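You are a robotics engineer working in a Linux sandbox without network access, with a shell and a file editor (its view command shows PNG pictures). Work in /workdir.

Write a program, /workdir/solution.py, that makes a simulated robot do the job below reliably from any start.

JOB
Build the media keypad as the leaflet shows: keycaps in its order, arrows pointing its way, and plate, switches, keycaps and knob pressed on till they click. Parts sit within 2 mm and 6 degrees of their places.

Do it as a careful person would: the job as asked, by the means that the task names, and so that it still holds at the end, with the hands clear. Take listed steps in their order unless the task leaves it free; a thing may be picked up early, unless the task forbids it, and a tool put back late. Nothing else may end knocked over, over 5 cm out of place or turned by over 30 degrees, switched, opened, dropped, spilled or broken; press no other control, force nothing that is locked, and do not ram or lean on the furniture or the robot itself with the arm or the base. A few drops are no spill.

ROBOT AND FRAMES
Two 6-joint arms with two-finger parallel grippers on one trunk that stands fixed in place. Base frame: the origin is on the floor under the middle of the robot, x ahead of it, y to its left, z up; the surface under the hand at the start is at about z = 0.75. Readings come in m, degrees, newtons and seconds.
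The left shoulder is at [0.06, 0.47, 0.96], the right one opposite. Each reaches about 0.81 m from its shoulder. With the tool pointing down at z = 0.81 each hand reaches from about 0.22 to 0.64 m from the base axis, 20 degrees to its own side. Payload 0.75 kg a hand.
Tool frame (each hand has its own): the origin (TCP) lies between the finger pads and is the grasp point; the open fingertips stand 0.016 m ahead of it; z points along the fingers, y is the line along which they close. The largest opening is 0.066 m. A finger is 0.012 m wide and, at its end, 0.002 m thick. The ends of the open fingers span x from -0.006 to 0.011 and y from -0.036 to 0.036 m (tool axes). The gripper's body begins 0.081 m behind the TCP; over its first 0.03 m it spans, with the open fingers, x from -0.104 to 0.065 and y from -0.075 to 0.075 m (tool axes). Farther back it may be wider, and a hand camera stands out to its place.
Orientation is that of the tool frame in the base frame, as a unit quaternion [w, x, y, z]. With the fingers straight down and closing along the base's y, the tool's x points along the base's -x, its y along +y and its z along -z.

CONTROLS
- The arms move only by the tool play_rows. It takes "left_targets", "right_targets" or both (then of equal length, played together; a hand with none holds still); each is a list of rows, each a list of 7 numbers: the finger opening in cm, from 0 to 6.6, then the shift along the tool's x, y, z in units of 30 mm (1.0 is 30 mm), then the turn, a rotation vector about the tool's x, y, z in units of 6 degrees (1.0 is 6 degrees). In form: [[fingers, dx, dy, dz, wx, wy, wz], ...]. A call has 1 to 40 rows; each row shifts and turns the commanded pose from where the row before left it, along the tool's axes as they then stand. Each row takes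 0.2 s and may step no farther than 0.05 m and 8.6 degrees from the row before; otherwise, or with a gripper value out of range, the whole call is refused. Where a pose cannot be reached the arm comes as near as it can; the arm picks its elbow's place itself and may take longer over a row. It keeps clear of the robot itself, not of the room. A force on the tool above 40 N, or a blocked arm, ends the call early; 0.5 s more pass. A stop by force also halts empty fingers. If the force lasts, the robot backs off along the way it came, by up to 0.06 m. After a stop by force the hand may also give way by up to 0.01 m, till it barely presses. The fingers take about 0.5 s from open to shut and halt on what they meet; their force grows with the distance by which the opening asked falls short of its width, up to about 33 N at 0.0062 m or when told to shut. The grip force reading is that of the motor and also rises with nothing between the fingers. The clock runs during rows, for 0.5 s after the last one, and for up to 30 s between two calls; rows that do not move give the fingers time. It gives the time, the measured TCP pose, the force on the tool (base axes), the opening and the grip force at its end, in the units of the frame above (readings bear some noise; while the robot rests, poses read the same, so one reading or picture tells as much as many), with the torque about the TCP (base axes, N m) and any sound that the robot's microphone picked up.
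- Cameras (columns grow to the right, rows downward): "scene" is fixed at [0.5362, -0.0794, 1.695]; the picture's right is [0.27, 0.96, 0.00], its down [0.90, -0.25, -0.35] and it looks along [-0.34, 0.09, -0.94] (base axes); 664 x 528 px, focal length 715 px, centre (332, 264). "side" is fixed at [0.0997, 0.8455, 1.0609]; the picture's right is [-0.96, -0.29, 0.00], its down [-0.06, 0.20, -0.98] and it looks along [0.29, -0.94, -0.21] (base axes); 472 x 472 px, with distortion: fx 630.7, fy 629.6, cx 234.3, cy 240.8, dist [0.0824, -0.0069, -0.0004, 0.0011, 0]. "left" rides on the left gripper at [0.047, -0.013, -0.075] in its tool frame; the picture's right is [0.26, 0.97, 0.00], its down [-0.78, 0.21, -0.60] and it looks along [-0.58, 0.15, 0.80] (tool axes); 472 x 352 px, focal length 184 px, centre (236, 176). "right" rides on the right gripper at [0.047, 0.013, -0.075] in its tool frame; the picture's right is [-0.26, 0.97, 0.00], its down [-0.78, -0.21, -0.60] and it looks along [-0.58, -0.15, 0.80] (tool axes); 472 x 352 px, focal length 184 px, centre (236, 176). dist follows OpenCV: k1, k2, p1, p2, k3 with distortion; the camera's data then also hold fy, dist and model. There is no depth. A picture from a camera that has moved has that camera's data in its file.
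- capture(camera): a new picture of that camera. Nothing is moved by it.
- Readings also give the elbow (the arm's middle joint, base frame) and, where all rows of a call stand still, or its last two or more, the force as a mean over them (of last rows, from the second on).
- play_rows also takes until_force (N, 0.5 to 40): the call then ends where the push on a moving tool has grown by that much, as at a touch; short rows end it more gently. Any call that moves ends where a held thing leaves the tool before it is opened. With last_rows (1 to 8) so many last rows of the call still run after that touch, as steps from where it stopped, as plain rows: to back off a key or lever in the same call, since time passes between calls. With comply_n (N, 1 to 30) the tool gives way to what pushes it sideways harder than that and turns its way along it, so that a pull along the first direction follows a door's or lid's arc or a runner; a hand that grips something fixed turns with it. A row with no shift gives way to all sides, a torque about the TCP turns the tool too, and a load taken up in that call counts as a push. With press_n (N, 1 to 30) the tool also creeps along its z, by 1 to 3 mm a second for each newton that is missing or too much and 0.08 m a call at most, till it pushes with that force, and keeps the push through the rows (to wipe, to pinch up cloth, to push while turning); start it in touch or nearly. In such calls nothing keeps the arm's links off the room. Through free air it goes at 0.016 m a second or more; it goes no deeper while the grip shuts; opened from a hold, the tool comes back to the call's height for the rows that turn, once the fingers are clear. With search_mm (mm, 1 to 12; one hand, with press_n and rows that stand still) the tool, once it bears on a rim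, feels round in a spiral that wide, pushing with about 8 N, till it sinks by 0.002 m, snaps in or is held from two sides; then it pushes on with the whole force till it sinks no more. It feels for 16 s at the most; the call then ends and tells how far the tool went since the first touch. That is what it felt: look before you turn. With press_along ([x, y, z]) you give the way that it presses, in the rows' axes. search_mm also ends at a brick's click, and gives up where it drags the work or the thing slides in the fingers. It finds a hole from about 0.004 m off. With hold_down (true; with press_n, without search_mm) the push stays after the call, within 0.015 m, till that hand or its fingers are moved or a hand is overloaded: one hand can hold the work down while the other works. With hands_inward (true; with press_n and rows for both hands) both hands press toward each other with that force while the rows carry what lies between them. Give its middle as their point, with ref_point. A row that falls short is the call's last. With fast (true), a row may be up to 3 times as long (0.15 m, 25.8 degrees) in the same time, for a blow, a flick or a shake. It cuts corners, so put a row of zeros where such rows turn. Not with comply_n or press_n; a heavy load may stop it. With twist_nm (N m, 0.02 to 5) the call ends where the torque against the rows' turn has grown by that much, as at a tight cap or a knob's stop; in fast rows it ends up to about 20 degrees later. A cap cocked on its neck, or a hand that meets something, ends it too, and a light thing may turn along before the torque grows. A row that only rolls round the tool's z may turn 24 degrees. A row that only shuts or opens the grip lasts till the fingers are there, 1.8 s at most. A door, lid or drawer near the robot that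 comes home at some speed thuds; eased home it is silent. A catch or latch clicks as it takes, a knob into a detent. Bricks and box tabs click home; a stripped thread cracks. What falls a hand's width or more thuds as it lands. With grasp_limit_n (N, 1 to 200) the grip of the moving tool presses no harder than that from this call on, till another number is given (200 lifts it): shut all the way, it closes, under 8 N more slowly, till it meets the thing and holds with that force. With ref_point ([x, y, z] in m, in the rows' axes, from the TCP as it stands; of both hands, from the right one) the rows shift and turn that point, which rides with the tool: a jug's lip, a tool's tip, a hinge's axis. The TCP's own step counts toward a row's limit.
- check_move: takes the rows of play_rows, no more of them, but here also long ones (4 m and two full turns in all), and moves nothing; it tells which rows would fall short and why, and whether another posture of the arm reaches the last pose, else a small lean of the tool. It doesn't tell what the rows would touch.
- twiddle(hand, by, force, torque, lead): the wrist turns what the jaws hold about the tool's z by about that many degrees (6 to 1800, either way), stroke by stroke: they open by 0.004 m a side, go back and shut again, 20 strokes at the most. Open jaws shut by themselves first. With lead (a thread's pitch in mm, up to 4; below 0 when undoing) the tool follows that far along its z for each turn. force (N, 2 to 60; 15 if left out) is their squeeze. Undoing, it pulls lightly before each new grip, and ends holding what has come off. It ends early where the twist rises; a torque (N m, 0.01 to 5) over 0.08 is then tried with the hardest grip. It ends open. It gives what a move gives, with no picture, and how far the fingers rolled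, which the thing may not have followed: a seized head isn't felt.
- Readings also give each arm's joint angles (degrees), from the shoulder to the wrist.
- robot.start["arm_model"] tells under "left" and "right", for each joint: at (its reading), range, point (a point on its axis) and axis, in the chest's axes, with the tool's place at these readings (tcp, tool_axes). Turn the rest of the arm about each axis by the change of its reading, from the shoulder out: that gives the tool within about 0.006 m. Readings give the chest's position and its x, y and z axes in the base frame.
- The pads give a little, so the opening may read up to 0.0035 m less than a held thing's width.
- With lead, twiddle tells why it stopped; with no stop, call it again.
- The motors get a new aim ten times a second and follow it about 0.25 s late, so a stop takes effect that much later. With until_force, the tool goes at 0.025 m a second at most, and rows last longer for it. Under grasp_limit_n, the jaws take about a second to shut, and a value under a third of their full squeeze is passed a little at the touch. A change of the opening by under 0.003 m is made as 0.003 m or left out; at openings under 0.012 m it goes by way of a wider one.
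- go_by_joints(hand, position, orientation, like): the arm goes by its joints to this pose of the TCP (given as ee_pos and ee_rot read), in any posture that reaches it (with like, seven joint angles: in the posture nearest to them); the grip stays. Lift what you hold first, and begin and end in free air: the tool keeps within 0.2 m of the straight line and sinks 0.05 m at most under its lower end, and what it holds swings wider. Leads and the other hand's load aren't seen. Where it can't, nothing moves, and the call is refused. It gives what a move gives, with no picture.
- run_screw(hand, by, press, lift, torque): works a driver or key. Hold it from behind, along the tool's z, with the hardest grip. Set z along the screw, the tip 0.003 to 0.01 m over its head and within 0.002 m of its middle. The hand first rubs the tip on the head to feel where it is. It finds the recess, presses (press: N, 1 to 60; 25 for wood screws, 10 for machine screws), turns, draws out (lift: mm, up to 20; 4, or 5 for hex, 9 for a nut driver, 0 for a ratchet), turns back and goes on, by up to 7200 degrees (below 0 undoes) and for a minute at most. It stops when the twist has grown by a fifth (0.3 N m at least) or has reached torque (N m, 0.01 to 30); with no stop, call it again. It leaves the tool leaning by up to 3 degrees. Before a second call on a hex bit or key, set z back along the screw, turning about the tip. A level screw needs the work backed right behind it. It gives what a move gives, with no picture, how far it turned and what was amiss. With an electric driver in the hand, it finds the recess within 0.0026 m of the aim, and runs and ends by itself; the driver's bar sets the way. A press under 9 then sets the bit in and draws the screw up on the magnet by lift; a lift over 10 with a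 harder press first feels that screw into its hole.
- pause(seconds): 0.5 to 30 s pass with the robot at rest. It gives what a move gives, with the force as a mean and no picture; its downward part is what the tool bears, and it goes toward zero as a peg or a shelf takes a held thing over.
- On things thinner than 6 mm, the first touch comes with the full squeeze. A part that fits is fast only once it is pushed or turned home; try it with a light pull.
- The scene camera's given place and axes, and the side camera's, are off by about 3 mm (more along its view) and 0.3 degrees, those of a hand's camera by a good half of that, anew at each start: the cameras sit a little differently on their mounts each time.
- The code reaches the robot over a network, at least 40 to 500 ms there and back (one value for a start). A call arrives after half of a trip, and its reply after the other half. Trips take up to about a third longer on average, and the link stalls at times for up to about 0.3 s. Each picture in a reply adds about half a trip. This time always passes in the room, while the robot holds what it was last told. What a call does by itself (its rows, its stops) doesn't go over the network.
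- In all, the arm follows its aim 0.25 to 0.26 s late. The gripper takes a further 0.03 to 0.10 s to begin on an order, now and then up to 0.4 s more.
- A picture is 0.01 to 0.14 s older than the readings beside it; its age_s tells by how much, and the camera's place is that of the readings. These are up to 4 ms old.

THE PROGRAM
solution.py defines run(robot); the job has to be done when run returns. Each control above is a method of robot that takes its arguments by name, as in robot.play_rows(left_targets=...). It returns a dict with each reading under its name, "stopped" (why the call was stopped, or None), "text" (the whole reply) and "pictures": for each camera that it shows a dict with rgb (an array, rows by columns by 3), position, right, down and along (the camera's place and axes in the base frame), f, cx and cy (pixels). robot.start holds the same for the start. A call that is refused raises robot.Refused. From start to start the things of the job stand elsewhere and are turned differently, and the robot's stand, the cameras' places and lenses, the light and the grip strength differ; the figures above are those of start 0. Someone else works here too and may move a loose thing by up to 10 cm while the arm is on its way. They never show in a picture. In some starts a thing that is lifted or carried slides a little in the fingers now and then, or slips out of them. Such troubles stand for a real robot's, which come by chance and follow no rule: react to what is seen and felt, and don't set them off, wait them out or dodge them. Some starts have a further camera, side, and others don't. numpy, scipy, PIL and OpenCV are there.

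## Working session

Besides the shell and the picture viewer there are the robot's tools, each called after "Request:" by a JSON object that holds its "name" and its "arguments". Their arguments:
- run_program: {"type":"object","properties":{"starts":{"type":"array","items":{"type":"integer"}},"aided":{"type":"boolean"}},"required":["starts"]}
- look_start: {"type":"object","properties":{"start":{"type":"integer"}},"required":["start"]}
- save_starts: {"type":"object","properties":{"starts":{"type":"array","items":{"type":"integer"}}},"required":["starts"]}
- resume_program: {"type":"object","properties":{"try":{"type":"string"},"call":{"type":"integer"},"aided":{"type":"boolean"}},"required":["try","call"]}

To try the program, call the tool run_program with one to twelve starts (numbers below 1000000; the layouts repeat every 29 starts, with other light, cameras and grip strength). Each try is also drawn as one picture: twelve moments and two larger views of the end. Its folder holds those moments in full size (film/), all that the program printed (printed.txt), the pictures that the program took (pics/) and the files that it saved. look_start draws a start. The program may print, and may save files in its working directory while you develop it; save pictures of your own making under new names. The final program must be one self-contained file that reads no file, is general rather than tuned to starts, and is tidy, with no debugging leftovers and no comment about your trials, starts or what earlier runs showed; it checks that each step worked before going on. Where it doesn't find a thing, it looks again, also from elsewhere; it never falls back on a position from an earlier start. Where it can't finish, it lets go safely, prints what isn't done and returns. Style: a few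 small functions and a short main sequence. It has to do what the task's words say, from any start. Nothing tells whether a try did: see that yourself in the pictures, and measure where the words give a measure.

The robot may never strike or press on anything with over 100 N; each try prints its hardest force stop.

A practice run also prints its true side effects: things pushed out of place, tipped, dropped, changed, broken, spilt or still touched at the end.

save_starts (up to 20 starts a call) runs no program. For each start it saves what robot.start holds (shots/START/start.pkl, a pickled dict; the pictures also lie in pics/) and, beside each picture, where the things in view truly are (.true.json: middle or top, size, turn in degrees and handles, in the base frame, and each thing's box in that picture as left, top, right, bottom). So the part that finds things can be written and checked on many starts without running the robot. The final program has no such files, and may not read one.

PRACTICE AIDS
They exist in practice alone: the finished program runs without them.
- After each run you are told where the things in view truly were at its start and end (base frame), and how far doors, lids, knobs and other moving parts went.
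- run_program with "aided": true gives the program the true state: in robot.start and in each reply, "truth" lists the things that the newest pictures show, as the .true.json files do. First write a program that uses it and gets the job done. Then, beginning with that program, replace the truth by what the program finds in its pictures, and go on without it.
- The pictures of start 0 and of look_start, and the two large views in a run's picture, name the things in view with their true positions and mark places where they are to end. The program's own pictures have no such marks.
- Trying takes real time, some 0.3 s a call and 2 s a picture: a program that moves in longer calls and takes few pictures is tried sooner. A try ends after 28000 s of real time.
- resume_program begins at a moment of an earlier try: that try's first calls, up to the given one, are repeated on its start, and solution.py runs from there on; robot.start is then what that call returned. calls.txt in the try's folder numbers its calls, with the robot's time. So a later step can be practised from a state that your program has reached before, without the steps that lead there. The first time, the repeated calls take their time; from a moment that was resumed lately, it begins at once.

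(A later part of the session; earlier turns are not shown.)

Request:
{"name": "run_program", "arguments": {"starts": [430,431,432,433,434,435,436,437,438,439,440,441], "aided": true}}

```text
start 430: the program ran to its end; ended at 1334 s after 875 calls; force stops 0; side effects: none; picture: runs/081_start430/film.png
truly, at the start (base frame, m): keypad case middle [0.438, 0.12, 0.774], turned 12.0 degrees; keypad circuit board middle [0.491, 0.255, 0.779], turned -92.0 degrees; switch plate middle [0.401, 0.258, 0.771], turned -92.0 degrees; key switch middle [0.321, 0.103, 0.758], turned 161.0 degrees; key switch middle [0.421, 0.022, 0.768], turned -138.0 degrees; key switch middle [0.452, -0.153, 0.768], turned 88.0 degrees; key switch middle [0.408, -0.026, 0.768], turned -38.0 degrees; key switch middle [0.349, -0.06, 0.768], turned 107.0 degrees; keycap middle [0.381, 0.038, 0.765], turned -180.0 degrees; keycap middle [0.373, -0.218, 0.765], turned 102.0 degrees; keycap middle [0.405, -0.263, 0.754], turned 55.0 degrees; keycap middle [0.487, -0.134, 0.765], turned 112.0 degrees; keycap middle [0.344, -0.122, 0.765], turned -132.0 degrees; knurled knob middle [0.315, -0.198, 0.76], turned 85.0 degrees; project board middle [0.439, 0.062, 0.759], turned -92.0 degrees; precision screwdriver middle [0.673, -0.221, 0.756], turned -6.0 degrees
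truly, at the end (base frame, m): keypad case middle [0.438, 0.12, 0.774], turned 11.0 degrees; keypad circuit board middle [0.438, 0.12, 0.79], turned 11.0 degrees; switch plate middle [0.438, 0.12, 0.784], turned 11.0 degrees; key switch middle [0.385, 0.109, 0.789], turned 12.0 degrees; key switch middle [0.441, 0.12, 0.789], turned 11.0 degrees; key switch middle [0.46, 0.124, 0.789], turned -79.0 degrees; key switch middle [0.423, 0.117, 0.789], turned 12.0 degrees; key switch middle [0.404, 0.113, 0.789], turned -78.0 degrees; keycap middle [0.385, 0.109, 0.797], turned 11.0 degrees; keycap middle [0.404, 0.113, 0.797], turned 11.0 degrees; keycap middle [0.423, 0.117, 0.797], turned 10.0 degrees; keycap middle [0.441, 0.12, 0.797], turned 101.0 degrees; keycap middle [0.46, 0.124, 0.797], turned -78.0 degrees; knurled knob middle [0.489, 0.13, 0.796], turned 34.0 degrees; ruler middle [0.347, 0.538, 0.751], turned -89.0 degrees; steel parts dish middle [0.48, 0.46, 0.771], turned 0.0 degrees
end #875

start 431: the program ran to its end; ended at 1742 s after 1068 calls; force stops 0; side effects: none; picture: runs/081_start431/film.png
truly, at the start (base frame, m): keypad case middle [0.343, 0.12, 0.774], turned 1.0 degrees; keypad circuit board middle [0.374, 0.252, 0.779], turned -90.0 degrees; switch plate middle [0.284, 0.253, 0.771], turned -90.0 degrees; key switch middle [0.373, -0.215, 0.768], turned 79.0 degrees; key switch middle [0.385, -0.1, 0.768], turned -179.0 degrees; key switch middle [0.305, 0.036, 0.768], turned -61.0 degrees; key switch middle [0.343, -0.052, 0.768], turned -153.0 degrees; key switch middle [0.276, -0.213, 0.768], turned 6.0 degrees; keycap middle [0.253, 0.036, 0.765], turned -142.0 degrees; keycap middle [0.43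, -0.259, 0.754], turned -172.0 degrees; keycap middle [0.412, -0.182, 0.765], turned -8.0 degrees; keycap middle [0.415, -0.05, 0.765], turned -129.0 degrees; keycap middle [0.325, -0.263, 0.754], turned -114.0 degrees; knurled knob middle [0.428, -0.102, 0.769], turned -146.0 degrees; project board middle [0.327, 0.057, 0.759], turned -90.0 degrees; leaflet middle [0.568, 0.06, 0.883], turned -90.0 degrees
truly, at the end (base frame, m): keypad case middle [0.339, 0.126, 0.774], turned 1.0 degrees; keypad circuit board middle [0.339, 0.126, 0.79], turned -179.0 degrees; switch plate middle [0.339, 0.126, 0.784], turned -179.0 degrees; key switch middle [0.317, 0.125, 0.789], turned 91.0 degrees; key switch middle [0.393, 0.127, 0.789], turned -179.0 degrees; key switch middle [0.374, 0.127, 0.789], turned -89.0 degrees; key switch middle [0.336, 0.126, 0.789], turned -178.0 degrees; key switch middle [0.355, 0.126, 0.789], turned -178.0 degrees; keycap middle [0.393, 0.127, 0.797], turned -178.0 degrees; keycap middle [0.374, 0.127, 0.797], turned -178.0 degrees; keycap middle [0.355, 0.126, 0.797], turned -178.0 degrees; keycap middle [0.336, 0.126, 0.797], turned 2.0 degrees; keycap middle [0.317, 0.125, 0.797], turned 3.0 degrees; knurled knob middle [0.287, 0.125, 0.796], turned -21.0 degrees; ruler middle [0.257, 0.556, 0.751], turned -90.0 degrees; steel parts dish middle [0.375, 0.455, 0.771], turned -1.0 degrees
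#102 the left arm was stopped: stopped in row 11 (left hand): the held thing left the tool; the commanded pose is now the measured one
#727 the right arm was stopped: stopped in row 6 (right hand): the held thing left the tool; the commanded pose is now the measured one
end #1068

start 432: the program ran to its end; ended at 1359 s after 923 calls; force stops 1, the hardest at 42 N; side effects: none; picture: runs/081_start432/film.png
truly, at the start (base frame, m): keypad case middle [0.477, 0.254, 0.774], turned 175.0 degrees; keypad circuit board middle [0.535, 0.405, 0.779], turned -90.0 degrees; switch plate middle [0.445, 0.405, 0.771], turned -90.0 degrees; key switch middle [0.531, -0.047, 0.768], turned 80.0 degrees; key switch middle [0.542, 0.084, 0.768], turned 123.0 degrees; key switch middle [0.523, -0.114, 0.757], turned 145.0 degrees; key switch middle [0.503, 0.114, 0.768], turned -52.0 degrees; key switch middle [0.483, 0.154, 0.768], turned -178.0 degrees; keycap middle [0.399, 0.004, 0.765], turned -127.0 degrees; keycap middle [0.521, 0.041, 0.765], turned 29.0 degrees; keycap middle [0.422, 0.167, 0.765], turned 74.0 degrees; keycap middle [0.623, -0.032, 0.754], turned 95.0 degrees; keycap middle [0.59, 0.092, 0.765], turned 25.0 degrees; knurled knob middle [0.465, -0.044, 0.769], turned 178.0 degrees; project board middle [0.49, 0.21, 0.759], turned -90.0 degrees; leaflet middle [0.718, 0.21, 0.883], turned -90.0 degrees
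truly, at the end (base frame, m): keypad case middle [0.474, 0.256, 0.774], turned 176.0 degrees; keypad circuit board middle [0.474, 0.256, 0.79], turned 176.0 degrees; switch plate middle [0.474, 0.256, 0.784], turned 176.0 degrees; key switch middle [0.452, 0.258, 0.789], turned 176.0 degrees; key switch middle [0.509, 0.254, 0.789], turned 177.0 degrees; key switch middle [0.528, 0.252, 0.789], turned 176.0 degrees; key switch middle [0.49, 0.255, 0.789], turned 86.0 degrees; key switch middle [0.471, 0.256, 0.789], turned 86.0 degrees; keycap middle [0.528, 0.252, 0.797], turned 176.0 degrees; keycap middle [0.509, 0.254, 0.797], turned 176.0 degrees; keycap middle [0.49, 0.255, 0.797], turned 176.0 degrees; keycap middle [0.471, 0.256, 0.797], turned -4.0 degrees; keycap middle [0.452, 0.258, 0.797], turned -95.0 degrees; knurled knob middle [0.422, 0.26, 0.796], turned 129.0 degrees; ruler middle [0.394, 0.695, 0.751], turned -91.0 degrees; steel parts dish middle [0.529, 0.604, 0.771], turned 7.0 degrees
end #923

start 433: the program ran to its end; ended at 983 s after 671 calls; force stops 0; side effects: none; picture: runs/081_start433/film.png
truly, at the start (base frame, m): keypad case middle [0.334, 0.139, 0.774], turned -24.0 degrees; keypad circuit board middle [0.376, 0.314, 0.779], turned -91.0 degrees; switch plate middle [0.286, 0.315, 0.771], turned -91.0 degrees; key switch middle [0.242, -0.086, 0.768], turned 143.0 degrees; key switch middle [0.334, -0.118, 0.768], turned 89.0 degrees; key switch middle [0.429, -0.133, 0.768], turned 72.0 degrees; key switch middle [0.396, -0.054, 0.768], turned 82.0 degrees; key switch middle [0.397, -0.211, 0.757], turned -166.0 degrees; keycap middle [0.246, -0.194, 0.754], turned 122.0 degrees; keycap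 middle [0.298, -0.141, 0.765], turned 39.0 degrees; keycap middle [0.354, 0.055, 0.765], turned 150.0 degrees; keycap middle [0.312, -0.001, 0.765], turned 66.0 degrees; keycap middle [0.237, -0.004, 0.765], turned -11.0 degrees; knurled knob middle [0.411, 0.032, 0.769], turned 47.0 degrees; project board middle [0.329, 0.12, 0.759], turned -91.0 degrees; leaflet middle [0.564, 0.106, 0.883], turned -91.0 degrees
truly, at the end (base frame, m): keypad case middle [0.332, 0.142, 0.774], turned -24.0 degrees; keypad circuit board middle [0.331, 0.142, 0.79], turned -24.0 degrees; switch plate middle [0.332, 0.142, 0.784], turned -24.0 degrees; key switch middle [0.352, 0.133, 0.789], turned -23.0 degrees; key switch middle [0.335, 0.141, 0.789], turned -25.0 degrees; key switch middle [0.317, 0.148, 0.789], turned -115.0 degrees; key switch middle [0.3, 0.156, 0.789], turned -115.0 degrees; key switch middle [0.282, 0.164, 0.789], turned -115.0 degrees; keycap middle [0.282, 0.164, 0.797], turned -23.0 degrees; keycap middle [0.3, 0.156, 0.797], turned -24.0 degrees; keycap middle [0.317, 0.148, 0.797], turned -25.0 degrees; keycap middle [0.335, 0.141, 0.797], turned -115.0 degrees; keycap middle [0.352, 0.133, 0.797], turned 156.0 degrees; knurled knob middle [0.379, 0.121, 0.796], turned -67.0 degrees; steel parts dish middle [0.377, 0.508, 0.771], turned -2.0 degrees; ruler middle [0.264, 0.645, 0.751], turned -90.0 degrees
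end #671

start 434: the program ran to its end; ended at 1011 s after 739 calls; force stops 0; side effects: none; picture: runs/081_start434/film.png
truly, at the start (base frame, m): keypad case middle [0.445, 0.21, 0.774], turned -90.0 degrees; keypad circuit board middle [0.435, 0.405, 0.779], turned -90.0 degrees; switch plate middle [0.345, 0.405, 0.771], turned -90.0 degrees; key switch middle [0.3, 0.111, 0.768], turned 109.0 degrees; key switch middle [0.266, -0.018, 0.757], turned 148.0 degrees; key switch middle [0.455, 0.001, 0.768], turned -61.0 degrees; key switch middle [0.392, 0.159, 0.768], turned -14.0 degrees; key switch middle [0.292, 0.035, 0.768], turned 9.0 degrees; keycap middle [0.483, -0.055, 0.765], turned -93.0 degrees; keycap middle [0.51, 0.016, 0.754], turned -13.0 degrees; keycap middle [0.37, 0.118, 0.765], turned 114.0 degrees; keycap middle [0.494, 0.079, 0.765], turned -133.0 degrees; keycap middle [0.339, 0.156, 0.765], turned 82.0 degrees; knurled knob middle [0.396, -0.068, 0.769], turned -27.0 degrees; project board middle [0.39, 0.21, 0.759], turned -90.0 degrees; steel parts dish middle [0.43, 0.61, 0.771], turned 0.0 degrees
truly, at the end (base frame, m): keypad case middle [0.444, 0.21, 0.774], turned -91.0 degrees; keypad circuit board middle [0.443, 0.21, 0.79], turned 89.0 degrees; switch plate middle [0.444, 0.21, 0.784], turned 89.0 degrees; key switch middle [0.444, 0.232, 0.789], turned 180.0 degrees; key switch middle [0.443, 0.156, 0.789], turned -1.0 degrees; key switch middle [0.443, 0.194, 0.789], turned 89.0 degrees; key switch middle [0.443, 0.175, 0.789], turned 89.0 degrees; keycap middle [0.443, 0.156, 0.797], turned 89.0 degrees; keycap middle [0.443, 0.175, 0.797], turned 91.0 degrees; keycap middle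 [0.443, 0.194, 0.797], turned 89.0 degrees; keycap middle [0.444, 0.213, 0.797], turned -91.0 degrees; keycap middle [0.444, 0.232, 0.797], turned 89.0 degrees; knurled knob middle [0.444, 0.262, 0.796], turned -70.0 degrees; ruler middle [0.3, 0.69, 0.751], turned -87.0 degrees; steel parts dish middle [0.43, 0.61, 0.771], turned 0.0 degrees; power resistor middle [0.376, 0.818, 0.758], turned -80.0 degrees
#487 the green keycap is not in the left hand as it should be
end #739

start 435: the program ran to its end; ended at 1460 s after 877 calls; force stops 0; side effects: none; picture: runs/081_start435/film.png
truly, at the start (base frame, m): keypad case middle [0.351, 0.094, 0.774], turned 3.0 degrees; keypad circuit board middle [0.385, 0.255, 0.779], turned -90.0 degrees; switch plate middle [0.295, 0.255, 0.771], turned -90.0 degrees; key switch middle [0.256, -0.157, 0.768], turned -98.0 degrees; key switch middle [0.247, 0.016, 0.768], turned 154.0 degrees; key switch middle [0.226, 0.127, 0.757], turned 175.0 degrees; key switch middle [0.223, -0.247, 0.757], turned 48.0 degrees; key switch middle [0.462, -0.039, 0.757], turned 90.0 degrees; keycap middle [0.415, -0.104, 0.765], turned 30.0 degrees; keycap middle [0.416, -0.053, 0.765], turned -170.0 degrees; keycap middle [0.349, -0.014, 0.765], turned 167.0 degrees; keycap middle [0.436, 0.017, 0.765], turned 20.0 degrees; keycap middle [0.229, -0.044, 0.762], turned -109.0 degrees; knurled knob middle [0.309, -0.234, 0.769], turned -143.0 degrees; project board middle [0.34, 0.06, 0.759], turned -90.0 degrees; leaflet middle [0.568, 0.06, 0.883], turned -90.0 degrees
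truly, at the end (base frame, m): keypad case middle [0.35, 0.095, 0.774], turned 3.0 degrees; keypad circuit board middle [0.35, 0.096, 0.79], turned -177.0 degrees; switch plate middle [0.35, 0.095, 0.784], turned -177.0 degrees; key switch middle [0.327, 0.094, 0.789], turned -87.0 degrees; key switch middle [0.346, 0.095, 0.789], turned -86.0 degrees; key switch middle [0.365, 0.096, 0.789], turned -177.0 degrees; key switch middle [0.384, 0.097, 0.789], turned -87.0 degrees; key switch middle [0.404, 0.098, 0.789], turned 93.0 degrees; keycap middle [0.404, 0.098, 0.797], turned -177.0 degrees; keycap middle [0.384, 0.097, 0.797], turned -177.0 degrees; keycap middle [0.365, 0.096, 0.797], turned -177.0 degrees; keycap middle [0.346, 0.095, 0.797], turned -86.0 degrees; keycap middle [0.327, 0.094, 0.797], turned 94.0 degrees; knurled knob middle [0.298, 0.093, 0.796], turned -155.0 degrees; ruler middle [0.25, 0.538, 0.751], turned -91.0 degrees; steel parts dish middle [0.388, 0.449, 0.771], turned 1.0 degrees
end #877

start 436: the program ran to its end; ended at 1611 s after 1018 calls; force stops 0; side effects: none; picture: runs/081_start436/film.png
truly, at the start (base frame, m): keypad case middle [0.3, 0.072, 0.774], turned -148.0 degrees; keypad circuit board middle [0.386, 0.24, 0.779], turned -89.0 degrees; switch plate middle [0.296, 0.238, 0.771], turned -89.0 degrees; key switch middle [0.407, 0.004, 0.768], turned 7.0 degrees; key switch middle [0.221, -0.102, 0.757], turned -63.0 degrees; key switch middle [0.213, -0.15, 0.757], turned 74.0 degrees; key switch middle [0.338, -0.176, 0.768], turned -44.0 degrees; key switch middle [0.219, -0.195, 0.757], turned 7.0 degrees; keycap middle [0.372, -0.232, 0.765], turned -52.0 degrees; keycap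 middle [0.28, -0.238, 0.765], turned 123.0 degrees; keycap middle [0.363, -0.08, 0.765], turned 19.0 degrees; keycap middle [0.386, -0.176, 0.765], turned 87.0 degrees; keycap middle [0.43, -0.065, 0.765], turned -160.0 degrees; knurled knob middle [0.36, -0.023, 0.769], turned 42.0 degrees; project board middle [0.345, 0.044, 0.759], turned -89.0 degrees; leaflet middle [0.568, 0.06, 0.883], turned -90.0 degrees
truly, at the end (base frame, m): keypad case middle [0.297, 0.076, 0.774], turned -146.0 degrees; keypad circuit board middle [0.297, 0.076, 0.79], turned 34.0 degrees; switch plate middle [0.297, 0.076, 0.784], turned 34.0 degrees; key switch middle [0.3, 0.078, 0.789], turned 34.0 degrees; key switch middle [0.284, 0.067, 0.789], turned -56.0 degrees; key switch middle [0.252, 0.046, 0.789], turned 124.0 degrees; key switch middle [0.316, 0.089, 0.789], turned -56.0 degrees; key switch middle [0.268, 0.057, 0.789], turned -56.0 degrees; keycap middle [0.252, 0.046, 0.797], turned 33.0 degrees; keycap middle [0.268, 0.057, 0.797], turned 34.0 degrees; keycap middle [0.284, 0.067, 0.797], turned 32.0 degrees; keycap middle [0.3, 0.078, 0.797], turned 122.0 degrees; keycap middle [0.316, 0.089, 0.797], turned -147.0 degrees; knurled knob middle [0.34, 0.105, 0.796], turned -76.0 degrees; ruler middle [0.26, 0.548, 0.751], turned -91.0 degrees; steel parts dish middle [0.381, 0.459, 0.771], turned 7.0 degrees
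#77 the circuit board does not lie on its pins
#223 the switch is no longer where it was
#859 the right arm was stopped: stopped in row 4 (right hand): the held thing left the tool; the commanded pose is now the measured one
end #1018

start 437: the program ran to its end; ended at 1651 s after 965 calls; force stops 0; side effects: none; picture: runs/081_start437/film.png
truly, at the start (base frame, m): keypad case middle [0.453, 0.142, 0.774], turned -100.0 degrees; keypad circuit board middle [0.435, 0.355, 0.779], turned -90.0 degrees; switch plate middle [0.345, 0.355, 0.771], turned -90.0 degrees; key switch middle [0.491, -0.04, 0.768], turned -176.0 degrees; key switch middle [0.272, -0.104, 0.757], turned 23.0 degrees; key switch middle [0.27, -0.009, 0.757], turned 169.0 degrees; key switch middle [0.337, -0.157, 0.757], turned 146.0 degrees; key switch middle [0.428, 0.029, 0.768], turned -14.0 degrees; keycap middle [0.26, -0.063, 0.754], turned 179.0 degrees; keycap middle [0.446, -0.098, 0.765], turned 44.0 degrees; keycap middle [0.305, 0.113, 0.765], turned -90.0 degrees; keycap middle [0.365, -0.101, 0.765], turned 93.0 degrees; keycap middle [0.395, -0.057, 0.765], turned 43.0 degrees; knurled knob middle [0.506, -0.137, 0.763], turned 84.0 degrees; project board middle [0.39, 0.16, 0.759], turned -90.0 degrees; precision screwdriver middle [0.623, -0.122, 0.756], turned -6.0 degrees
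truly, at the end (base frame, m): keypad case middle [0.448, 0.144, 0.774], turned -102.0 degrees; keypad circuit board middle [0.448, 0.143, 0.79], turned 78.0 degrees; switch plate middle [0.448, 0.144, 0.784], turned 78.0 degrees; key switch middle [0.453, 0.165, 0.789], turned 78.0 degrees; key switch middle [0.441, 0.109, 0.789], turned 168.0 degrees; key switch middle [0.445, 0.128, 0.789], turned -12.0 degrees; key switch middle [0.437, 0.091, 0.789], turned 78.0 degrees; key switch middle [0.449, 0.147, 0.789], turned -102.0 degrees; keycap middle [0.437, 0.091, 0.797], turned 78.0 degrees; keycap middle [0.441, 0.109, 0.797], turned 79.0 degrees; keycap middle [0.445, 0.128, 0.797], turned 78.0 degrees; keycap middle [0.449, 0.147, 0.797], turned -103.0 degrees; keycap middle [0.453, 0.165, 0.797], turned -102.0 degrees; knurled knob middle [0.459, 0.194, 0.796], turned -34.0 degrees; steel parts dish middle [0.43, 0.56, 0.771], turned 0.0 degrees; ruler middle [0.297, 0.702, 0.751], turned -92.0 degrees
end #965

start 438: the program ran to its end; ended at 1229 s after 807 calls; force stops 1, the hardest at 42 N; side effects: none; picture: runs/081_start438/film.png
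truly, at the start (base frame, m): keypad case middle [0.339, 0.229, 0.774], turned -67.0 degrees; keypad circuit board middle [0.373, 0.41, 0.779], turned -88.0 degrees; switch plate middle [0.283, 0.407, 0.771], turned -88.0 degrees; key switch middle [0.467, -0.039, 0.757], turned -176.0 degrees; key switch middle [0.359, -0.07, 0.768], turned -19.0 degrees; key switch middle [0.419, -0.12, 0.757], turned 163.0 degrees; key switch middle [0.256, -0.113, 0.757], turned -57.0 degrees; key switch middle [0.445, 0.072, 0.768], turned -71.0 degrees; keycap middle [0.366, 0.107, 0.765], turned -8.0 degrees; keycap middle [0.242, 0.08, 0.765], turned -108.0 degrees; keycap middle [0.258, 0.165, 0.765], turned -49.0 degrees; keycap middle [0.253, -0.013, 0.765], turned 115.0 degrees; keycap middle [0.426, 0.031, 0.765], turned -123.0 degrees; knurled knob middle [0.35, 0.061, 0.769], turned 172.0 degrees; project board middle [0.336, 0.214, 0.759], turned -88.0 degrees; leaflet middle [0.568, 0.21, 0.883], turned -90.0 degrees
truly, at the end (base frame, m): keypad case middle [0.336, 0.232, 0.774], turned -67.0 degrees; keypad circuit board middle [0.335, 0.232, 0.79], turned -67.0 degrees; switch plate middle [0.336, 0.232, 0.784], turned -67.0 degrees; key switch middle [0.344, 0.211, 0.789], turned -157.0 degrees; key switch middle [0.315, 0.282, 0.789], turned -67.0 degrees; key switch middle [0.322, 0.264, 0.789], turned 113.0 degrees; key switch middle [0.337, 0.229, 0.789], turned -157.0 degrees; key switch middle [0.329, 0.247, 0.789], turned 23.0 degrees; keycap middle [0.315, 0.282, 0.797], turned -67.0 degrees; keycap middle [0.322, 0.264, 0.797], turned -66.0 degrees; keycap middle [0.329, 0.247, 0.797], turned -66.0 degrees; keycap middle [0.337, 0.229, 0.797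], turned -157.0 degrees; keycap middle [0.344, 0.211, 0.797], turned 112.0 degrees; knurled knob middle [0.355, 0.184, 0.796], turned 21.0 degrees; steel parts dish middle [0.38, 0.61, 0.771], turned 0.0 degrees; ruler middle [0.237, 0.691, 0.751], turned -90.0 degrees
#199 the left arm was stopped: stopped in row 2 (left hand): the held thing left the tool; the commanded pose is now the measured one
end #807

start 439: the program ran to its end; ended at 1380 s after 919 calls; force stops 0; side effects: none; picture: runs/081_start439/film.png
truly, at the start (base frame, m): keypad case middle [0.408, 0.062, 0.774], turned 32.0 degrees; keypad circuit board middle [0.425, 0.269, 0.779], turned -88.0 degrees; switch plate middle [0.335, 0.265, 0.771], turned -88.0 degrees; key switch middle [0.289, -0.067, 0.768], turned 174.0 degrees; key switch middle [0.312, -0.191, 0.768], turned 168.0 degrees; key switch middle [0.481, -0.1, 0.768], turned 12.0 degrees; key switch middle [0.49, -0.211, 0.768], turned -9.0 degrees; key switch middle [0.498, -0.144, 0.768], turned -90.0 degrees; keycap middle [0.435, -0.038, 0.765], turned 72.0 degrees; keycap middle [0.376, -0.053, 0.765], turned -61.0 degrees; keycap middle [0.417, -0.102, 0.765], turned 46.0 degrees; keycap middle [0.443, -0.247, 0.754], turned 8.0 degrees; keycap middle [0.492, -0.061, 0.765], turned 30.0 degrees; knurled knob middle [0.37, -0.243, 0.76], turned 1.0 degrees; project board middle [0.387, 0.072, 0.759], turned -88.0 degrees; leaflet middle [0.618, 0.06, 0.883], turned -90.0 degrees
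truly, at the end (base frame, m): keypad case middle [0.403, 0.069, 0.774], turned 33.0 degrees; keypad circuit board middle [0.403, 0.069, 0.79], turned -147.0 degrees; switch plate middle [0.403, 0.069, 0.784], turned -147.0 degrees; key switch middle [0.416, 0.077, 0.789], turned 123.0 degrees; key switch middle [0.384, 0.057, 0.789], turned -57.0 degrees; key switch middle [0.448, 0.098, 0.789], turned -147.0 degrees; key switch middle [0.432, 0.088, 0.789], turned 123.0 degrees; key switch middle [0.4, 0.067, 0.789], turned -147.0 degrees; keycap middle [0.448, 0.098, 0.797], turned -149.0 degrees; keycap middle [0.432, 0.088, 0.797], turned -148.0 degrees; keycap middle [0.416, 0.077, 0.797], turned -147.0 degrees; keycap middle [0.4, 0.067, 0.797], turned 122.0 degrees; keycap middle [0.384, 0.057, 0.797], turned -148.0 degrees; knurled knob middle [0.359, 0.041, 0.796], turned 163.0 degrees; ruler middle [0.311, 0.572, 0.751], turned -93.0 degrees; power resistor middle [0.381, 0.618, 0.758], turned -83.0 degrees
end #919

start 440: the program ran to its end; ended at 1933 s after 1121 calls; force stops 0; side effects: none; picture: runs/081_start440/film.png
truly, at the start (base frame, m): keypad case middle [0.48, 0.098, 0.774], turned 157.0 degrees; keypad circuit board middle [0.535, 0.305, 0.779], turned -90.0 degrees; switch plate middle [0.445, 0.305, 0.771], turned -90.0 degrees; key switch middle [0.402, -0.136, 0.768], turned 61.0 degrees; key switch middle [0.572, -0.202, 0.757], turned 43.0 degrees; key switch middle [0.391, -0.028, 0.768], turned 148.0 degrees; key switch middle [0.588, -0.054, 0.768], turned 33.0 degrees; key switch middle [0.586, 0.071, 0.768], turned -84.0 degrees; keycap middle [0.5, -0.12, 0.765], turned -90.0 degrees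; keycap middle [0.474, -0.01, 0.765], turned 151.0 degrees; keycap middle [0.391, -0.065, 0.765], turned -109.0 degrees; keycap middle [0.484, -0.169, 0.765], turned 69.0 degrees; keycap middle [0.574, -0.011, 0.765], turned -173.0 degrees; knurled knob middle [0.512, -0.056, 0.769], turned 2.0 degrees; project board middle [0.49, 0.11, 0.759], turned -90.0 degrees; leaflet middle [0.717, 0.111, 0.883], turned -90.0 degrees
truly, at the end (base frame, m): keypad case middle [0.459, 0.143, 0.774], turned -134.0 degrees; keypad circuit board middle [0.459, 0.143, 0.79], turned 46.0 degrees; switch plate middle [0.459, 0.143, 0.784], turned 46.0 degrees; key switch middle [0.448, 0.131, 0.789], turned -43.0 degrees; key switch middle [0.421, 0.104, 0.789], turned 46.0 degrees; key switch middle [0.461, 0.145, 0.789], turned -134.0 degrees; key switch middle [0.474, 0.159, 0.789], turned -44.0 degrees; key switch middle [0.434, 0.118, 0.789], turned -43.0 degrees; keycap middle [0.421, 0.104, 0.797], turned 46.0 degrees; keycap middle [0.434, 0.118, 0.797], turned 46.0 degrees; keycap middle [0.448, 0.131, 0.797], turned 45.0 degrees; keycap middle [0.461, 0.145, 0.797], turned 136.0 degrees; keycap middle [0.474, 0.159, 0.797], turned 47.0 degrees; knurled knob middle [0.495, 0.181, 0.796], turned 111.0 degrees; ruler middle [0.395, 0.623, 0.751], turned -89.0 degrees; power resistor middle [0.478, 0.659, 0.758], turned -82.0 degrees
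end #1121

start 441: the program ran to its end; ended at 1294 s after 830 calls; force stops 0; side effects: none; picture: runs/081_start441/film.png
truly, at the start (base frame, m): keypad case middle [0.361, 0.129, 0.774], turned 174.0 degrees; keypad circuit board middle [0.385, 0.255, 0.779], turned -90.0 degrees; switch plate middle [0.295, 0.255, 0.771], turned -90.0 degrees; key switch middle [0.238, -0.094, 0.768], turned -22.0 degrees; key switch middle [0.213, -0.158, 0.757], turned -7.0 degrees; key switch middle [0.239, 0.018, 0.768], turned -154.0 degrees; key switch middle [0.437, -0.187, 0.768], turned -46.0 degrees; key switch middle [0.262, -0.198, 0.768], turned -73.0 degrees; keycap middle [0.387, -0.221, 0.765], turned 140.0 degrees; keycap middle [0.442, -0.065, 0.765], turned 162.0 degrees; keycap middle [0.311, -0.091, 0.765], turned 66.0 degrees; keycap middle [0.303, 0.027, 0.765], turned 156.0 degrees; keycap middle [0.344, 0.029, 0.765], turned -78.0 degrees; knurled knob middle [0.407, -0.044, 0.769], turned 93.0 degrees; project board middle [0.34, 0.06, 0.759], turned -90.0 degrees; leaflet middle [0.568, 0.06, 0.883], turned -90.0 degrees
truly, at the end (base frame, m): keypad case middle [0.358, 0.133, 0.774], turned 174.0 degrees; keypad circuit board middle [0.358, 0.133, 0.79], turned 174.0 degrees; switch plate middle [0.358, 0.133, 0.784], turned 174.0 degrees; key switch middle [0.412, 0.128, 0.789], turned 83.0 degrees; key switch middle [0.374, 0.132, 0.789], turned 174.0 degrees; key switch middle [0.336, 0.135, 0.789], turned -6.0 degrees; key switch middle [0.393, 0.13, 0.789], turned 174.0 degrees; key switch middle [0.355, 0.134, 0.789], turned -96.0 degrees; keycap middle [0.412, 0.128, 0.797], turned 174.0 degrees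; keycap middle [0.393, 0.13, 0.797], turned 175.0 degrees; keycap middle [0.374, 0.132, 0.797], turned 175.0 degrees; keycap middle [0.355, 0.134, 0.797], turned -6.0 degrees; keycap middle [0.336, 0.135, 0.797], turned -96.0 degrees; knurled knob middle [0.306, 0.138, 0.796], turned 109.0 degrees; steel parts dish middle [0.373, 0.449, 0.771], turned 1.0 degrees; ruler middle [0.242, 0.589, 0.751], turned -91.0 degrees
#208 the switch is not in the left hand as it should be
end #830
```

```bash
cd /workdir; wc -l src/*.py; cat src/a_base.py src/b_shapes.py src/c_view.py
```

```text
  130 src/a_base.py
  173 src/b_shapes.py
  136 src/c_view.py
  188 src/d_arm.py
   70 src/e_room.py
   84 src/f_bench.py
   34 src/g_cal.py
  152 src/h_parts.py
  188 src/i_bench.py
  132 src/j_plan.py
  165 src/k_handle.py
  389 src/l_build.py
 1841 total
"""Builds the media keypad: circuit board, plate, five switches, five keycaps and the knob, in the leaflet's order.

The scene camera finds the board and the parts roughly. Each arm is then calibrated against the board, and the hand
cameras measure every part before it is taken, in the fingers, and over its seat. Parts that lie the wrong way up are
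set down and taken anew till they stand upright. The left hand fits each part and pushes till it clicks.

Poses are 4x4 matrices in m and radians; sizes given as bare numbers are in mm.
"""
import itertools
from contextlib import suppress
from dataclasses import dataclass, replace

import cv2
import numpy as np
from scipy.spatial.transform import Rotation

cv2.setNumThreads(1)

MM = 0.001
DEG = np.pi / 180
X, Y, Z = np.eye(3)
MAT_Z = 0.761
TABLE_Z = 0.750


class Trouble(Exception):
    """A step did not work."""


class Stopped(Trouble):
    """The robot ended a move early."""


class Declined(Trouble):
    """The robot did not begin a move."""


class Missing(Trouble):
    """A part is nowhere on the table where a hand could take it."""


# ---------------------------------------------------------------- geometry

def unit(v):
    return v / (np.linalg.norm(v, axis=-1, keepdims=True) + 1e-12)


def turn(vector):
    """The 4x4 rotation (or a stack of them) for a rotation vector."""
    vector = np.asarray(vector, float)
    pose = np.tile(np.eye(4), vector.shape[:-1] + (1, 1))
    pose[..., :3, :3] = Rotation.from_rotvec(vector.reshape(-1, 3)).as_matrix().reshape(vector.shape + (3,))
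    return pose


def shift(vector):
    vector = np.asarray(vector, float)
    pose = np.tile(np.eye(4), vector.shape[:-1] + (1, 1))
    pose[..., :3, 3] = vector
    return pose


def about(axis, angle):
    return turn(np.multiply.outer(angle, axis))


QUARTER_TURNS = about(Z, np.arange(4) * np.pi / 2)
HALF_TURNS = QUARTER_TURNS[::2]


def flat(x, y, z, yaw):
    return shift([x, y, z]) @ about(Z, yaw)


def nudge(six):
    return shift(six[:3]) @ turn(six[3:])


def moved_to(pose, point):
    pose = np.array(pose)
    pose[..., :3, 3] = point
    return pose


def raised(pose, height):
    return shift(height * MM * Z) @ pose


def backed(pose, distance):
    return pose @ shift(-distance * MM * Z)


inv = np.linalg.inv


def rotate(pose, vectors):
    return vectors @ np.swapaxes(pose[..., :3, :3], -1, -2)


def carry(pose, points):
    points = np.asarray(points, float)
    return rotate(pose, points) + (pose[..., None, :3, 3] if points.ndim > 1 else pose[..., :3, 3])


def rotation_vector(pose):
    return Rotation.from_matrix(pose[..., :3, :3]).as_rotvec()


def yaw_of(pose):
    return np.arctan2(pose[1, 0], pose[0, 0])


def tilt_of(pose):
    return np.arccos(np.clip(pose[..., 2, 2], -1, 1))


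def wrap(angle, period=2 * np.pi):
    return (angle + period / 2) % period - period / 2


def gap(a, b):
    """Distance in the plane of the table."""
    return np.linalg.norm(np.asarray(a)[..., :2] - np.asarray(b)[..., :2], axis=-1)


def pointing_down(point, yaw, lean=0.0):
    """A tool pose; it leans about the line along which the fingers close."""
    return shift(point) @ about(Z, yaw) @ about(Y, np.pi + np.asarray(lean))


# ---------------------------------------------------------------- shapes (sizes in mm)

def oblong(length, width=None, x=0.0, y=0.0):
    return np.array([[-1, -1], [1, -1], [1, 1], [-1, 1]]) * [length / 2, (width or length) / 2] + [x, y]


def disc(diameter, x=0.0, y=0.0, corners=20):
    angles = np.arange(corners) * 2 * np.pi / corners
    return diameter / 2 * np.c_[np.cos(angles), np.sin(angles)] + [x, y]


def at_height(outline, z):
    return np.c_[outline, np.full(len(outline), z)] * MM


def edge(a, b, spacing, normal=Z, other=None, smooth=False):
    """Rows of point, direction, the normals of both faces, whether it shows only as a contour, and a tint."""
    count = max(1, round(np.linalg.norm(b - a) / (spacing * MM)))
    points = a + np.outer((np.arange(count) + 1) / (count + 1), b - a)
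    rest = np.r_[unit(b - a), normal, normal if other is None else other, smooth, 0, 0, 0]
    return np.c_[points, np.tile(rest, (count, 1))]


def rim(outline, z, spacing=3, normal=Z):
    corners = at_height(outline, z)
    return np.vstack([edge(a, b, spacing, normal) for a, b in zip(corners, np.roll(corners, -1, 0))])


def tinted(edges, tint):
    """These edges, known by this change of red, green and blue from their inside to their outside."""
    return edges + np.pad(tint, (13, 0))


def solid(lower, z0, upper, z1, spacing=3, smooth=False):
    """The edges of a convex body between two outlines."""
    low, high = at_height(lower, z0), at_height(upper, z1)
    faces = unit(np.cross(np.roll(low, -1, 0) - low, high - low))
    return np.vstack([rows for i in range(len(low)) for rows in (
        edge(low[i - 1], low[i], spacing, faces[i - 1], -Z), edge(high[i - 1], high[i], spacing, faces[i - 1], Z),
        edge(low[i], high[i], spacing, faces[i - 1], faces[i], smooth))])


def finger_edges(side):
    """The outline of one open fingertip, as the hand camera sees it."""
    ends = np.array([(15.5, 50.4, -20), (8.3, 34.8, 15.7), (8.3, 33, 15.7), (-1.5, 33, 15.7), (-14.1, 36.4, -20)])
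    ends = ends * [1, side, 1] * MM
    return np.vstack([edge(ends[i], ends[i + 1], spacing, -Z) for i, spacing in ((0, 3), (2, 1.5), (3, 3))])


def spots_along(outline):
    """Places for a keycap that stands on its side against this outline, with x toward it."""
    for a, b in zip(outline, np.roll(outline, -1, 0)):
        count, inward = int(np.linalg.norm(b - a) / 26), np.arctan2(*(b - a)[::-1]) + np.pi / 2
        for i in range(count):
            yield flat(*(a + (b - a) * (i + 0.5) / count) * MM, 8.5 * MM, inward) @ shift(-4.5 * MM * X)


FINGER_EDGES = np.vstack([finger_edges(-1), finger_edges(1)])
MAT_EDGES = tinted(rim(oblong(582, 202), 0, 6), [3, -3, 0])
RACK = oblong(190, 28, 165, -55)
STANDS = [oblong(5.4, 34, x, y) for x, y in ((-257, -45), (-133, -45), (-245, 45), (-145, 45))]
WALL_SPOTS = np.array([spot for outline in [RACK] + STANDS for spot in spots_along(outline)])
RACK_EDGES = np.vstack([rim(RACK, 6.2, 5)] + [rim(oblong(14.6, x=165 + 36 * i, y=-55), 6.2, 4) for i in range(-2, 3)])
KEY_X, KNOB_X = -16 + 19.05 * np.arange(-2, 3), 52
PIN_HOLES = [disc(4.3, x, corners=8) for x in (-73, 73)]
CASE_RIM = rim(oblong(159.5, 45.5), 13.4)
CASE_EDGES = np.vstack([CASE_RIM] + [rim(disc(5.3, x, y, 10), 19.2) for x in (-30, 30) for y in (-14, 14)])
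CIRCUIT_EDGES = np.vstack([tinted(rim(oblong(154.3, 40.2), 1.6), [6, -5, 0])] + [rim(hole, 1.6) for hole in PIN_HOLES]
                          + [rim(oblong(*size, x), 1.6, 2) for x in KEY_X for size in ((3.2, 2.6), (12.7, 12.7), (15.3, 15.3))]
                          + [solid(oblong(12, x=KNOB_X), 1.6, oblong(12, x=KNOB_X), 8, 2)])
PLATE_EDGES = np.vstack([rim(outline, 5, 2.5) for outline in [oblong(160.3, 46.3), disc(17.8, KNOB_X)] + PIN_HOLES
                         + [oblong(14.05, x=x) for x in KEY_X]])

# Colours as (log red/green, log blue/green), measured from neutral grey.
MINT, WOOD, PLYWOOD = np.array([[-0.2, -0.06], [0.09, -0.24], [0.26, -0.42]])
HUES = dict(blue=(-0.45, 0.5), green=(-0.62, -0.5), yellow=(0.2, -0.95), red=(0.9, -0.05), orange=(0.68, -0.34))
PAINTS = list(HUES) + ["white", "black", "ground"]
INKS = dict(white=(0.33, 0.33, 0.33), black=(-1, 0, 0), orange=(1, 0, -1))      # how a mark stands out in log red, green, blue


def within(outline, points):
    sides, offsets = np.roll(outline, -1, 0) - outline, points[:, None, :2] - outline
    return (sides[:, 0] * offsets[..., 1] >= sides[:, 1] * offsets[..., 0]).all(1)


def face(outline, z, up, paint, marks=(), spacing=1.0):
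    """Rows of point, normal times area and paint for a level face that bears marks (outline, paint)."""
    grid = np.stack(np.meshgrid(*[np.arange(-11.5, 12) * spacing] * 2), -1).reshape(-1, 2)
    grid = grid[within(outline, grid)]
    paints = np.full(len(grid), PAINTS.index(paint))
    for shape, ink in marks:
        paints[within(shape, grid)] = PAINTS.index(ink)
    return np.c_[at_height(grid, z), np.tile(up * Z * spacing ** 2, (len(grid), 1)), paints]


def walls(lower, z0, upper, z1, paint):
    """Rows like those of `face`, for the walls between two outlines."""
    low, high, rows = at_height(lower, z0), at_height(upper, z1), []
    for i in range(len(low)):
        along, up = (low[i] - low[i - 1] + high[i] - high[i - 1]) / 2 / MM, (high[i] - low[i]) / MM
        counts = [int(np.linalg.norm(side) / 1.3) + 1 for side in (along, up)]
        for u, v in itertools.product(*[(np.arange(count) + 0.5) / count for count in counts]):
            point = (1 - v) * (u * low[i] + (1 - u) * low[i - 1]) + v * (u * high[i] + (1 - u) * high[i - 1])
            rows.append([*point, *np.cross(along, up) / np.prod(counts), PAINTS.index(paint)])
    return np.array(rows)


def arrow(back, tip, half):
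    return np.array([[back, -half], [tip, 0], [back, half]])[::1 if tip > back else -1]


@dataclass(eq=False)
class Kind:
    """A kind of small part. Its frame lies in the middle of its underside, with x toward the knob's end."""
    name: str
    edges: np.ndarray
    skin: np.ndarray
    marked: np.ndarray      # the face that bears its mark
    aliases: np.ndarray     # the turns of it that only the mark tells apart
    corners: np.ndarray
    width: float
    middle: float           # the height of its middle
    rests: tuple            # the tilts at which it lies still
    turns: int              # in how many ways it fits its place
    hold: float             # the height of the fingertips on it when it is fitted
    entry: float            # how far above its seat it meets the keypad
    play: float             # how far from its seat it may look once it has entered
    seat: float             # the height of its seat over the underside of the case
    top: float              # the height of the face on which it may be pressed


PROPPED = 100               # the tilt of a keycap that stands on its side, which it does only against a wall


def keycap(colour, ink, symbol, turns):
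    body = oblong(18.1), 0, oblong(15.6), 9
    top = face(body[2], 9, 1, colour, [(mark, ink) for mark in symbol])
    edges = [solid(*body, 1.5), rim(oblong(16), 0, 2.5, -Z), rim(disc(5.5, corners=8), 1, 1, -Z)]
    return Kind(colour + " keycap", np.vstack(edges + [rim(mark, 9, 1.5) for mark in symbol]),
                np.vstack([walls(*body, colour), face(body[0], 0, -1, colour), top]), top, QUARTER_TURNS[:4 // turns],
                np.vstack([at_height(*body[:2]), at_height(*body[2:])]), width=18, middle=4.5, rests=(0, PROPPED, 180),
                turns=turns, hold=2, entry=4.5, play=2.3, seat=31.1, top=9)


def key_switch():
    base, lid, stem = (oblong(12.6), 0, oblong(14.6), 5), (oblong(15.6), 5.2, oblong(13.2), 11.7), (oblong(4), 11.7, oblong(4), 15)
    top = face(lid[2], 11.7, 1, "white", [(oblong(6.2), "orange")])
    edges = [solid(*lid, 1.5), rim(oblong(6.2), 11.8, 1.5), rim(base[0], 0, 1.5, -Z)]
    skin = [walls(*base, "black"), face(base[0], 0, -1, "black"), walls(*lid, "white"), walls(*stem, "orange"), top]
    corners = [at_height(*level) for level in (base[:2], lid[:2], lid[2:], (disc(4.2, corners=4), 15))]
    return Kind("switch", np.vstack(edges), np.vstack(skin), top, QUARTER_TURNS[:1], np.vstack(corners), width=15.6, middle=7,
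                rests=(0, 73, 104, 146), turns=4, hold=7.8, entry=5, play=4.6, seat=20.6, top=12)


def knob():
    body = disc(22), 0, disc(22.1), 15.7
    underside = face(body[0], 0, -1, "yellow", [(disc(6.5), "black")], 1.5)
    skin = [walls(*body, "yellow"), face(body[2], 15.7, 1, "yellow", spacing=1.5), underside]
    return Kind("knob", np.vstack([solid(*body, 1.8, True), rim(disc(6.5, corners=10), 0, 1, -Z)]), np.vstack(skin), underside,
                np.array([np.eye(4), shift(15.7 * MM * Z) @ about(Y, np.pi)]),
                np.vstack([at_height(*body[:2]), at_height(*body[2:])]), width=22, middle=8, rests=(0, 90, 180),
                turns=24, hold=4, entry=12, play=5, seat=26.6, top=15.7)


SWITCH, KNOB = key_switch(), knob()
KEYCAPS = [keycap("blue", "white", [arrow(5.2, 0, 4.3), arrow(0, -5.2, 4.3)], 1),
           keycap("green", "white", [arrow(-3.5, 4.7, 4.6)], 1),
           keycap("yellow", "black", [arrow(-5.2, 0, 4.3), arrow(0, 5.2, 4.3)], 1),
           keycap("white", "black", [oblong(7.2)], 4),
           keycap("red", "white", [disc(8)], 4)]
KINDS = [SWITCH, *KEYCAPS, KNOB]


# ---------------------------------------------------------------- pictures

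def camera_pose(picture):
    axes = np.array([picture["right"], picture["down"], picture["along"]]).T
    return shift(picture["position"]) @ turn(Rotation.from_matrix(axes).as_rotvec())


class View:
    """A picture with its camera's pose; convex bodies in `blockers` (camera frame) hide parts of it."""

    def __init__(self, picture, pose=None, blockers=()):
        self.pose = camera_pose(picture) if pose is None else pose
        self.focal, self.centre = picture["f"], np.array([picture["cx"], picture["cy"]])
        self.image = cv2.GaussianBlur(picture["rgb"].astype(np.float32), (0, 0), 0.6)
        self.open = np.zeros(self.image.shape[:2], np.float32)
        self.open[3:-3, 3:-3] = 1
        self.changed = None                 # where it differs from an earlier picture of the same camera
        for corners in blockers:
            self.hide(corners)

    def hide(self, corners):
        hull = cv2.convexHull(self.pixels(corners).clip(-9000, 9000).astype(np.int32))
        cv2.fillConvexPoly(self.open, hull, 0)
        cv2.polylines(self.open, [hull], True, 0, 3)

    def covered_by(self, corners):
        """A mask of the pixels that the convex body with these corners (base frame) covers."""
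        return cv2.fillConvexPoly(0 * self.open, cv2.convexHull(self.project(corners).clip(-9000, 9000).astype(np.int32)), 1)

    def pixels(self, points):
        return self.centre + self.focal * points[..., :2] / np.maximum(points[..., 2:], 4 * MM)

    def project(self, points):
        return self.pixels(carry(inv(self.pose), points))

    def hits(self, pixels, z):
        """Where the rays through these pixels meet the level z."""
        rays = rotate(self.pose, np.insert((pixels - self.centre) / self.focal, 2, 1, axis=-1))
        return self.pose[:3, 3] + rays * (z - self.pose[2, 3]) / np.minimum(rays[..., 2:], -0.01)


def sample(image, pixels):
    grid = pixels.reshape(-1, pixels.shape[-2], 2).astype(np.float32) - 0.5
    parts = [cv2.remap(image, grid[i:i + 30000], None, cv2.INTER_LINEAR) for i in range(0, len(grid), 30000)]
    return np.concatenate(parts).reshape(pixels.shape[:-1] + image.shape[2:])


def contrast(change, tints):
    """How strongly a change of colour speaks for an edge; for a tinted edge only the change along its tint counts."""
    return np.where(tints.any(-1), np.maximum((change * tints).sum(-1), 0), np.linalg.norm(change, axis=-1))


def seen_edges(view, edges, placed):
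    """The edge points that face the camera and are not hidden, with their pixels, normals and tints."""
    points = carry(placed, edges[:, :3])
    one, other = [(rotate(placed, edges[:, i:i + 3]) * unit(points)).sum(1) < -0.02 for i in (6, 9)]
    pixels = view.pixels(points)
    along = unit(view.pixels(points + 0.1 * MM * rotate(placed, edges[:, 3:6])) - pixels)
    keep = np.where(edges[:, 12] > 0, one ^ other, one | other) & (sample(view.open, pixels) > 0.99)
    keep = np.flatnonzero(keep)[np.unique(pixels[keep] // 2.5 @ [1, 1000], return_index=True)[1]]
    return edges[keep, :3], pixels[keep], along[keep] @ [[0, 1], [-1, 0]], edges[keep, 13:].astype(np.float32)


def clearness(change, level):
    return np.tanh(5 * change / (level.mean(-1) + 20))


def nearest_edges(view, pixels, normals, tints, reach):
    """How far along each normal the picture has an edge, and how clear (0 to 1) that edge is."""
    steps = np.arange(-reach - 1, reach + 1.01, 0.5)
    line = pixels[:, None] + steps[:, None] * normals[:, None]
    side = 0.7 * (normals @ [[0, 1], [-1, 0]])[:, None]
    profile = (sample(view.image, line + side) + sample(view.image, line - side)) / 2
    slope = contrast(profile[:, 2:] - profile[:, :-2], tints[:, None])
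    steps = steps[2:-2]
    before, here, after = slope[:, :-2], slope[:, 1:-1], slope[:, 2:]
    clear = clearness(here, profile[:, 2:-2]) * (here >= np.maximum(before, after))
    clear *= sample(view.open, line[:, 2:-2]) > 0.5
    best = np.arange(len(pixels)), np.argmax(clear * np.exp(-1.2 * (steps / reach) ** 2), 1)
    bend = np.minimum(before[best] - 2 * here[best] + after[best], -1e-6)
    return steps[best[1]] + np.clip((before[best] - after[best]) / bend, -1, 1) / 4, clear[best] ** 2


def align(sights, place, spread, reaches, start=None):
    """Finds the numbers x (near zero, within about `spread`) that lay model edges on picture edges.

    `sights` lists (view, edges); place(x) gives each one's model-to-camera transform.
    Returns x and the share of the visible edge points that found their edge.
    """
    spread = np.asarray(spread, float)
    x = np.zeros(len(spread)) if start is None else np.array(start)
    for reach in reaches:
        placed = np.array([place(x + step) for step in np.vstack([0 * x, np.diag(spread) * 1e-4])])
        rows = [np.zeros((0, len(x) + 2))]
        for i, (view, edges) in enumerate(sights):
            points, pixels, normals, tints = seen_edges(view, edges, placed[0, i])
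            if len(points):
                slopes = ((view.pixels(carry(placed[1:, i], points)) - pixels) * normals).sum(2).T / 1e-4
                rows.append(np.column_stack([slopes, *nearest_edges(view, pixels, normals, tints, reach)]))
        rows = np.vstack(rows)
        slopes, offsets, clear, change = rows[:, :-2], rows[:, -2], rows[:, -1], 0 * x
        for _ in range(5):
            miss = offsets - slopes @ change
            weighted = slopes.T * clear / (1 + (miss / (0.25 * reach + 0.2)) ** 2) ** 2 / (0.25 * reach + 0.2) ** 2
            change = np.linalg.solve(weighted @ slopes + np.eye(len(x)), weighted @ offsets - x / spread)
        x = x + change * spread
    return x, (clear * np.exp(-(miss / 0.8) ** 2)).sum() / (len(miss) + 10)


def refine(views, edges, guess, spread, reaches=(8, 6, 4, 3, 2, 1.5), frame=None):
    """The pose near `guess` at which the edges fit the pictures; `spread` is in mm and degrees along `frame`."""
    frame = guess if frame is None else frame
    nudged = lambda x: frame @ nudge(x) @ inv(frame) @ guess
    x, quality = align([(view, edges) for view in views], lambda x: [inv(view.pose) @ nudged(x) for view in views],
                       np.multiply(spread, [MM, MM, MM, DEG, DEG, DEG]), reaches)
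    return nudged(x), quality


def locate(view, edges, guess, spread, frame=None):
    """Like `refine`, but from several starts along the frame's x and y, so that no edge is taken for its neighbour."""
    frame = guess if frame is None else frame
    steps = np.stack(np.meshgrid(*[np.arange(-2.5, 2.51, 0.5 / size) * size for size in spread[:2]], [0]), -1)[:, :, 0]
    poses = frame @ shift(steps * MM) @ inv(frame) @ guess
    points, _, normals, tints = seen_edges(view, edges, inv(view.pose) @ guess)
    if len(points) < 10:
        return guess, 0
    pixels = view.project(carry(poses, points))
    one, other = sample(view.image, pixels + 0.8 * normals), sample(view.image, pixels - 0.8 * normals)
    scores = (clearness(contrast(one - other, tints), (one + other) / 2) ** 2).mean(-1).astype(np.float32)
    starts = [poses[peak] for peak in sorted(peaks(scores, 2, 0), key=lambda peak: -scores[peak])[:4]]
    fits = [refine([view], edges, start, spread, (3, 2, 1.5), frame) for start in starts]
    fits.append(refine([view], edges, guess, spread, (6, 4, 3, 2, 1.5), frame))
    way = lambda pose: (inv(frame) @ pose @ inv(guess) @ frame)[:2, 3] / MM / spread[:2]
    return max(fits, key=lambda fit: fit[1] - 0.01 * (way(fit[0]) ** 2).sum())
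```

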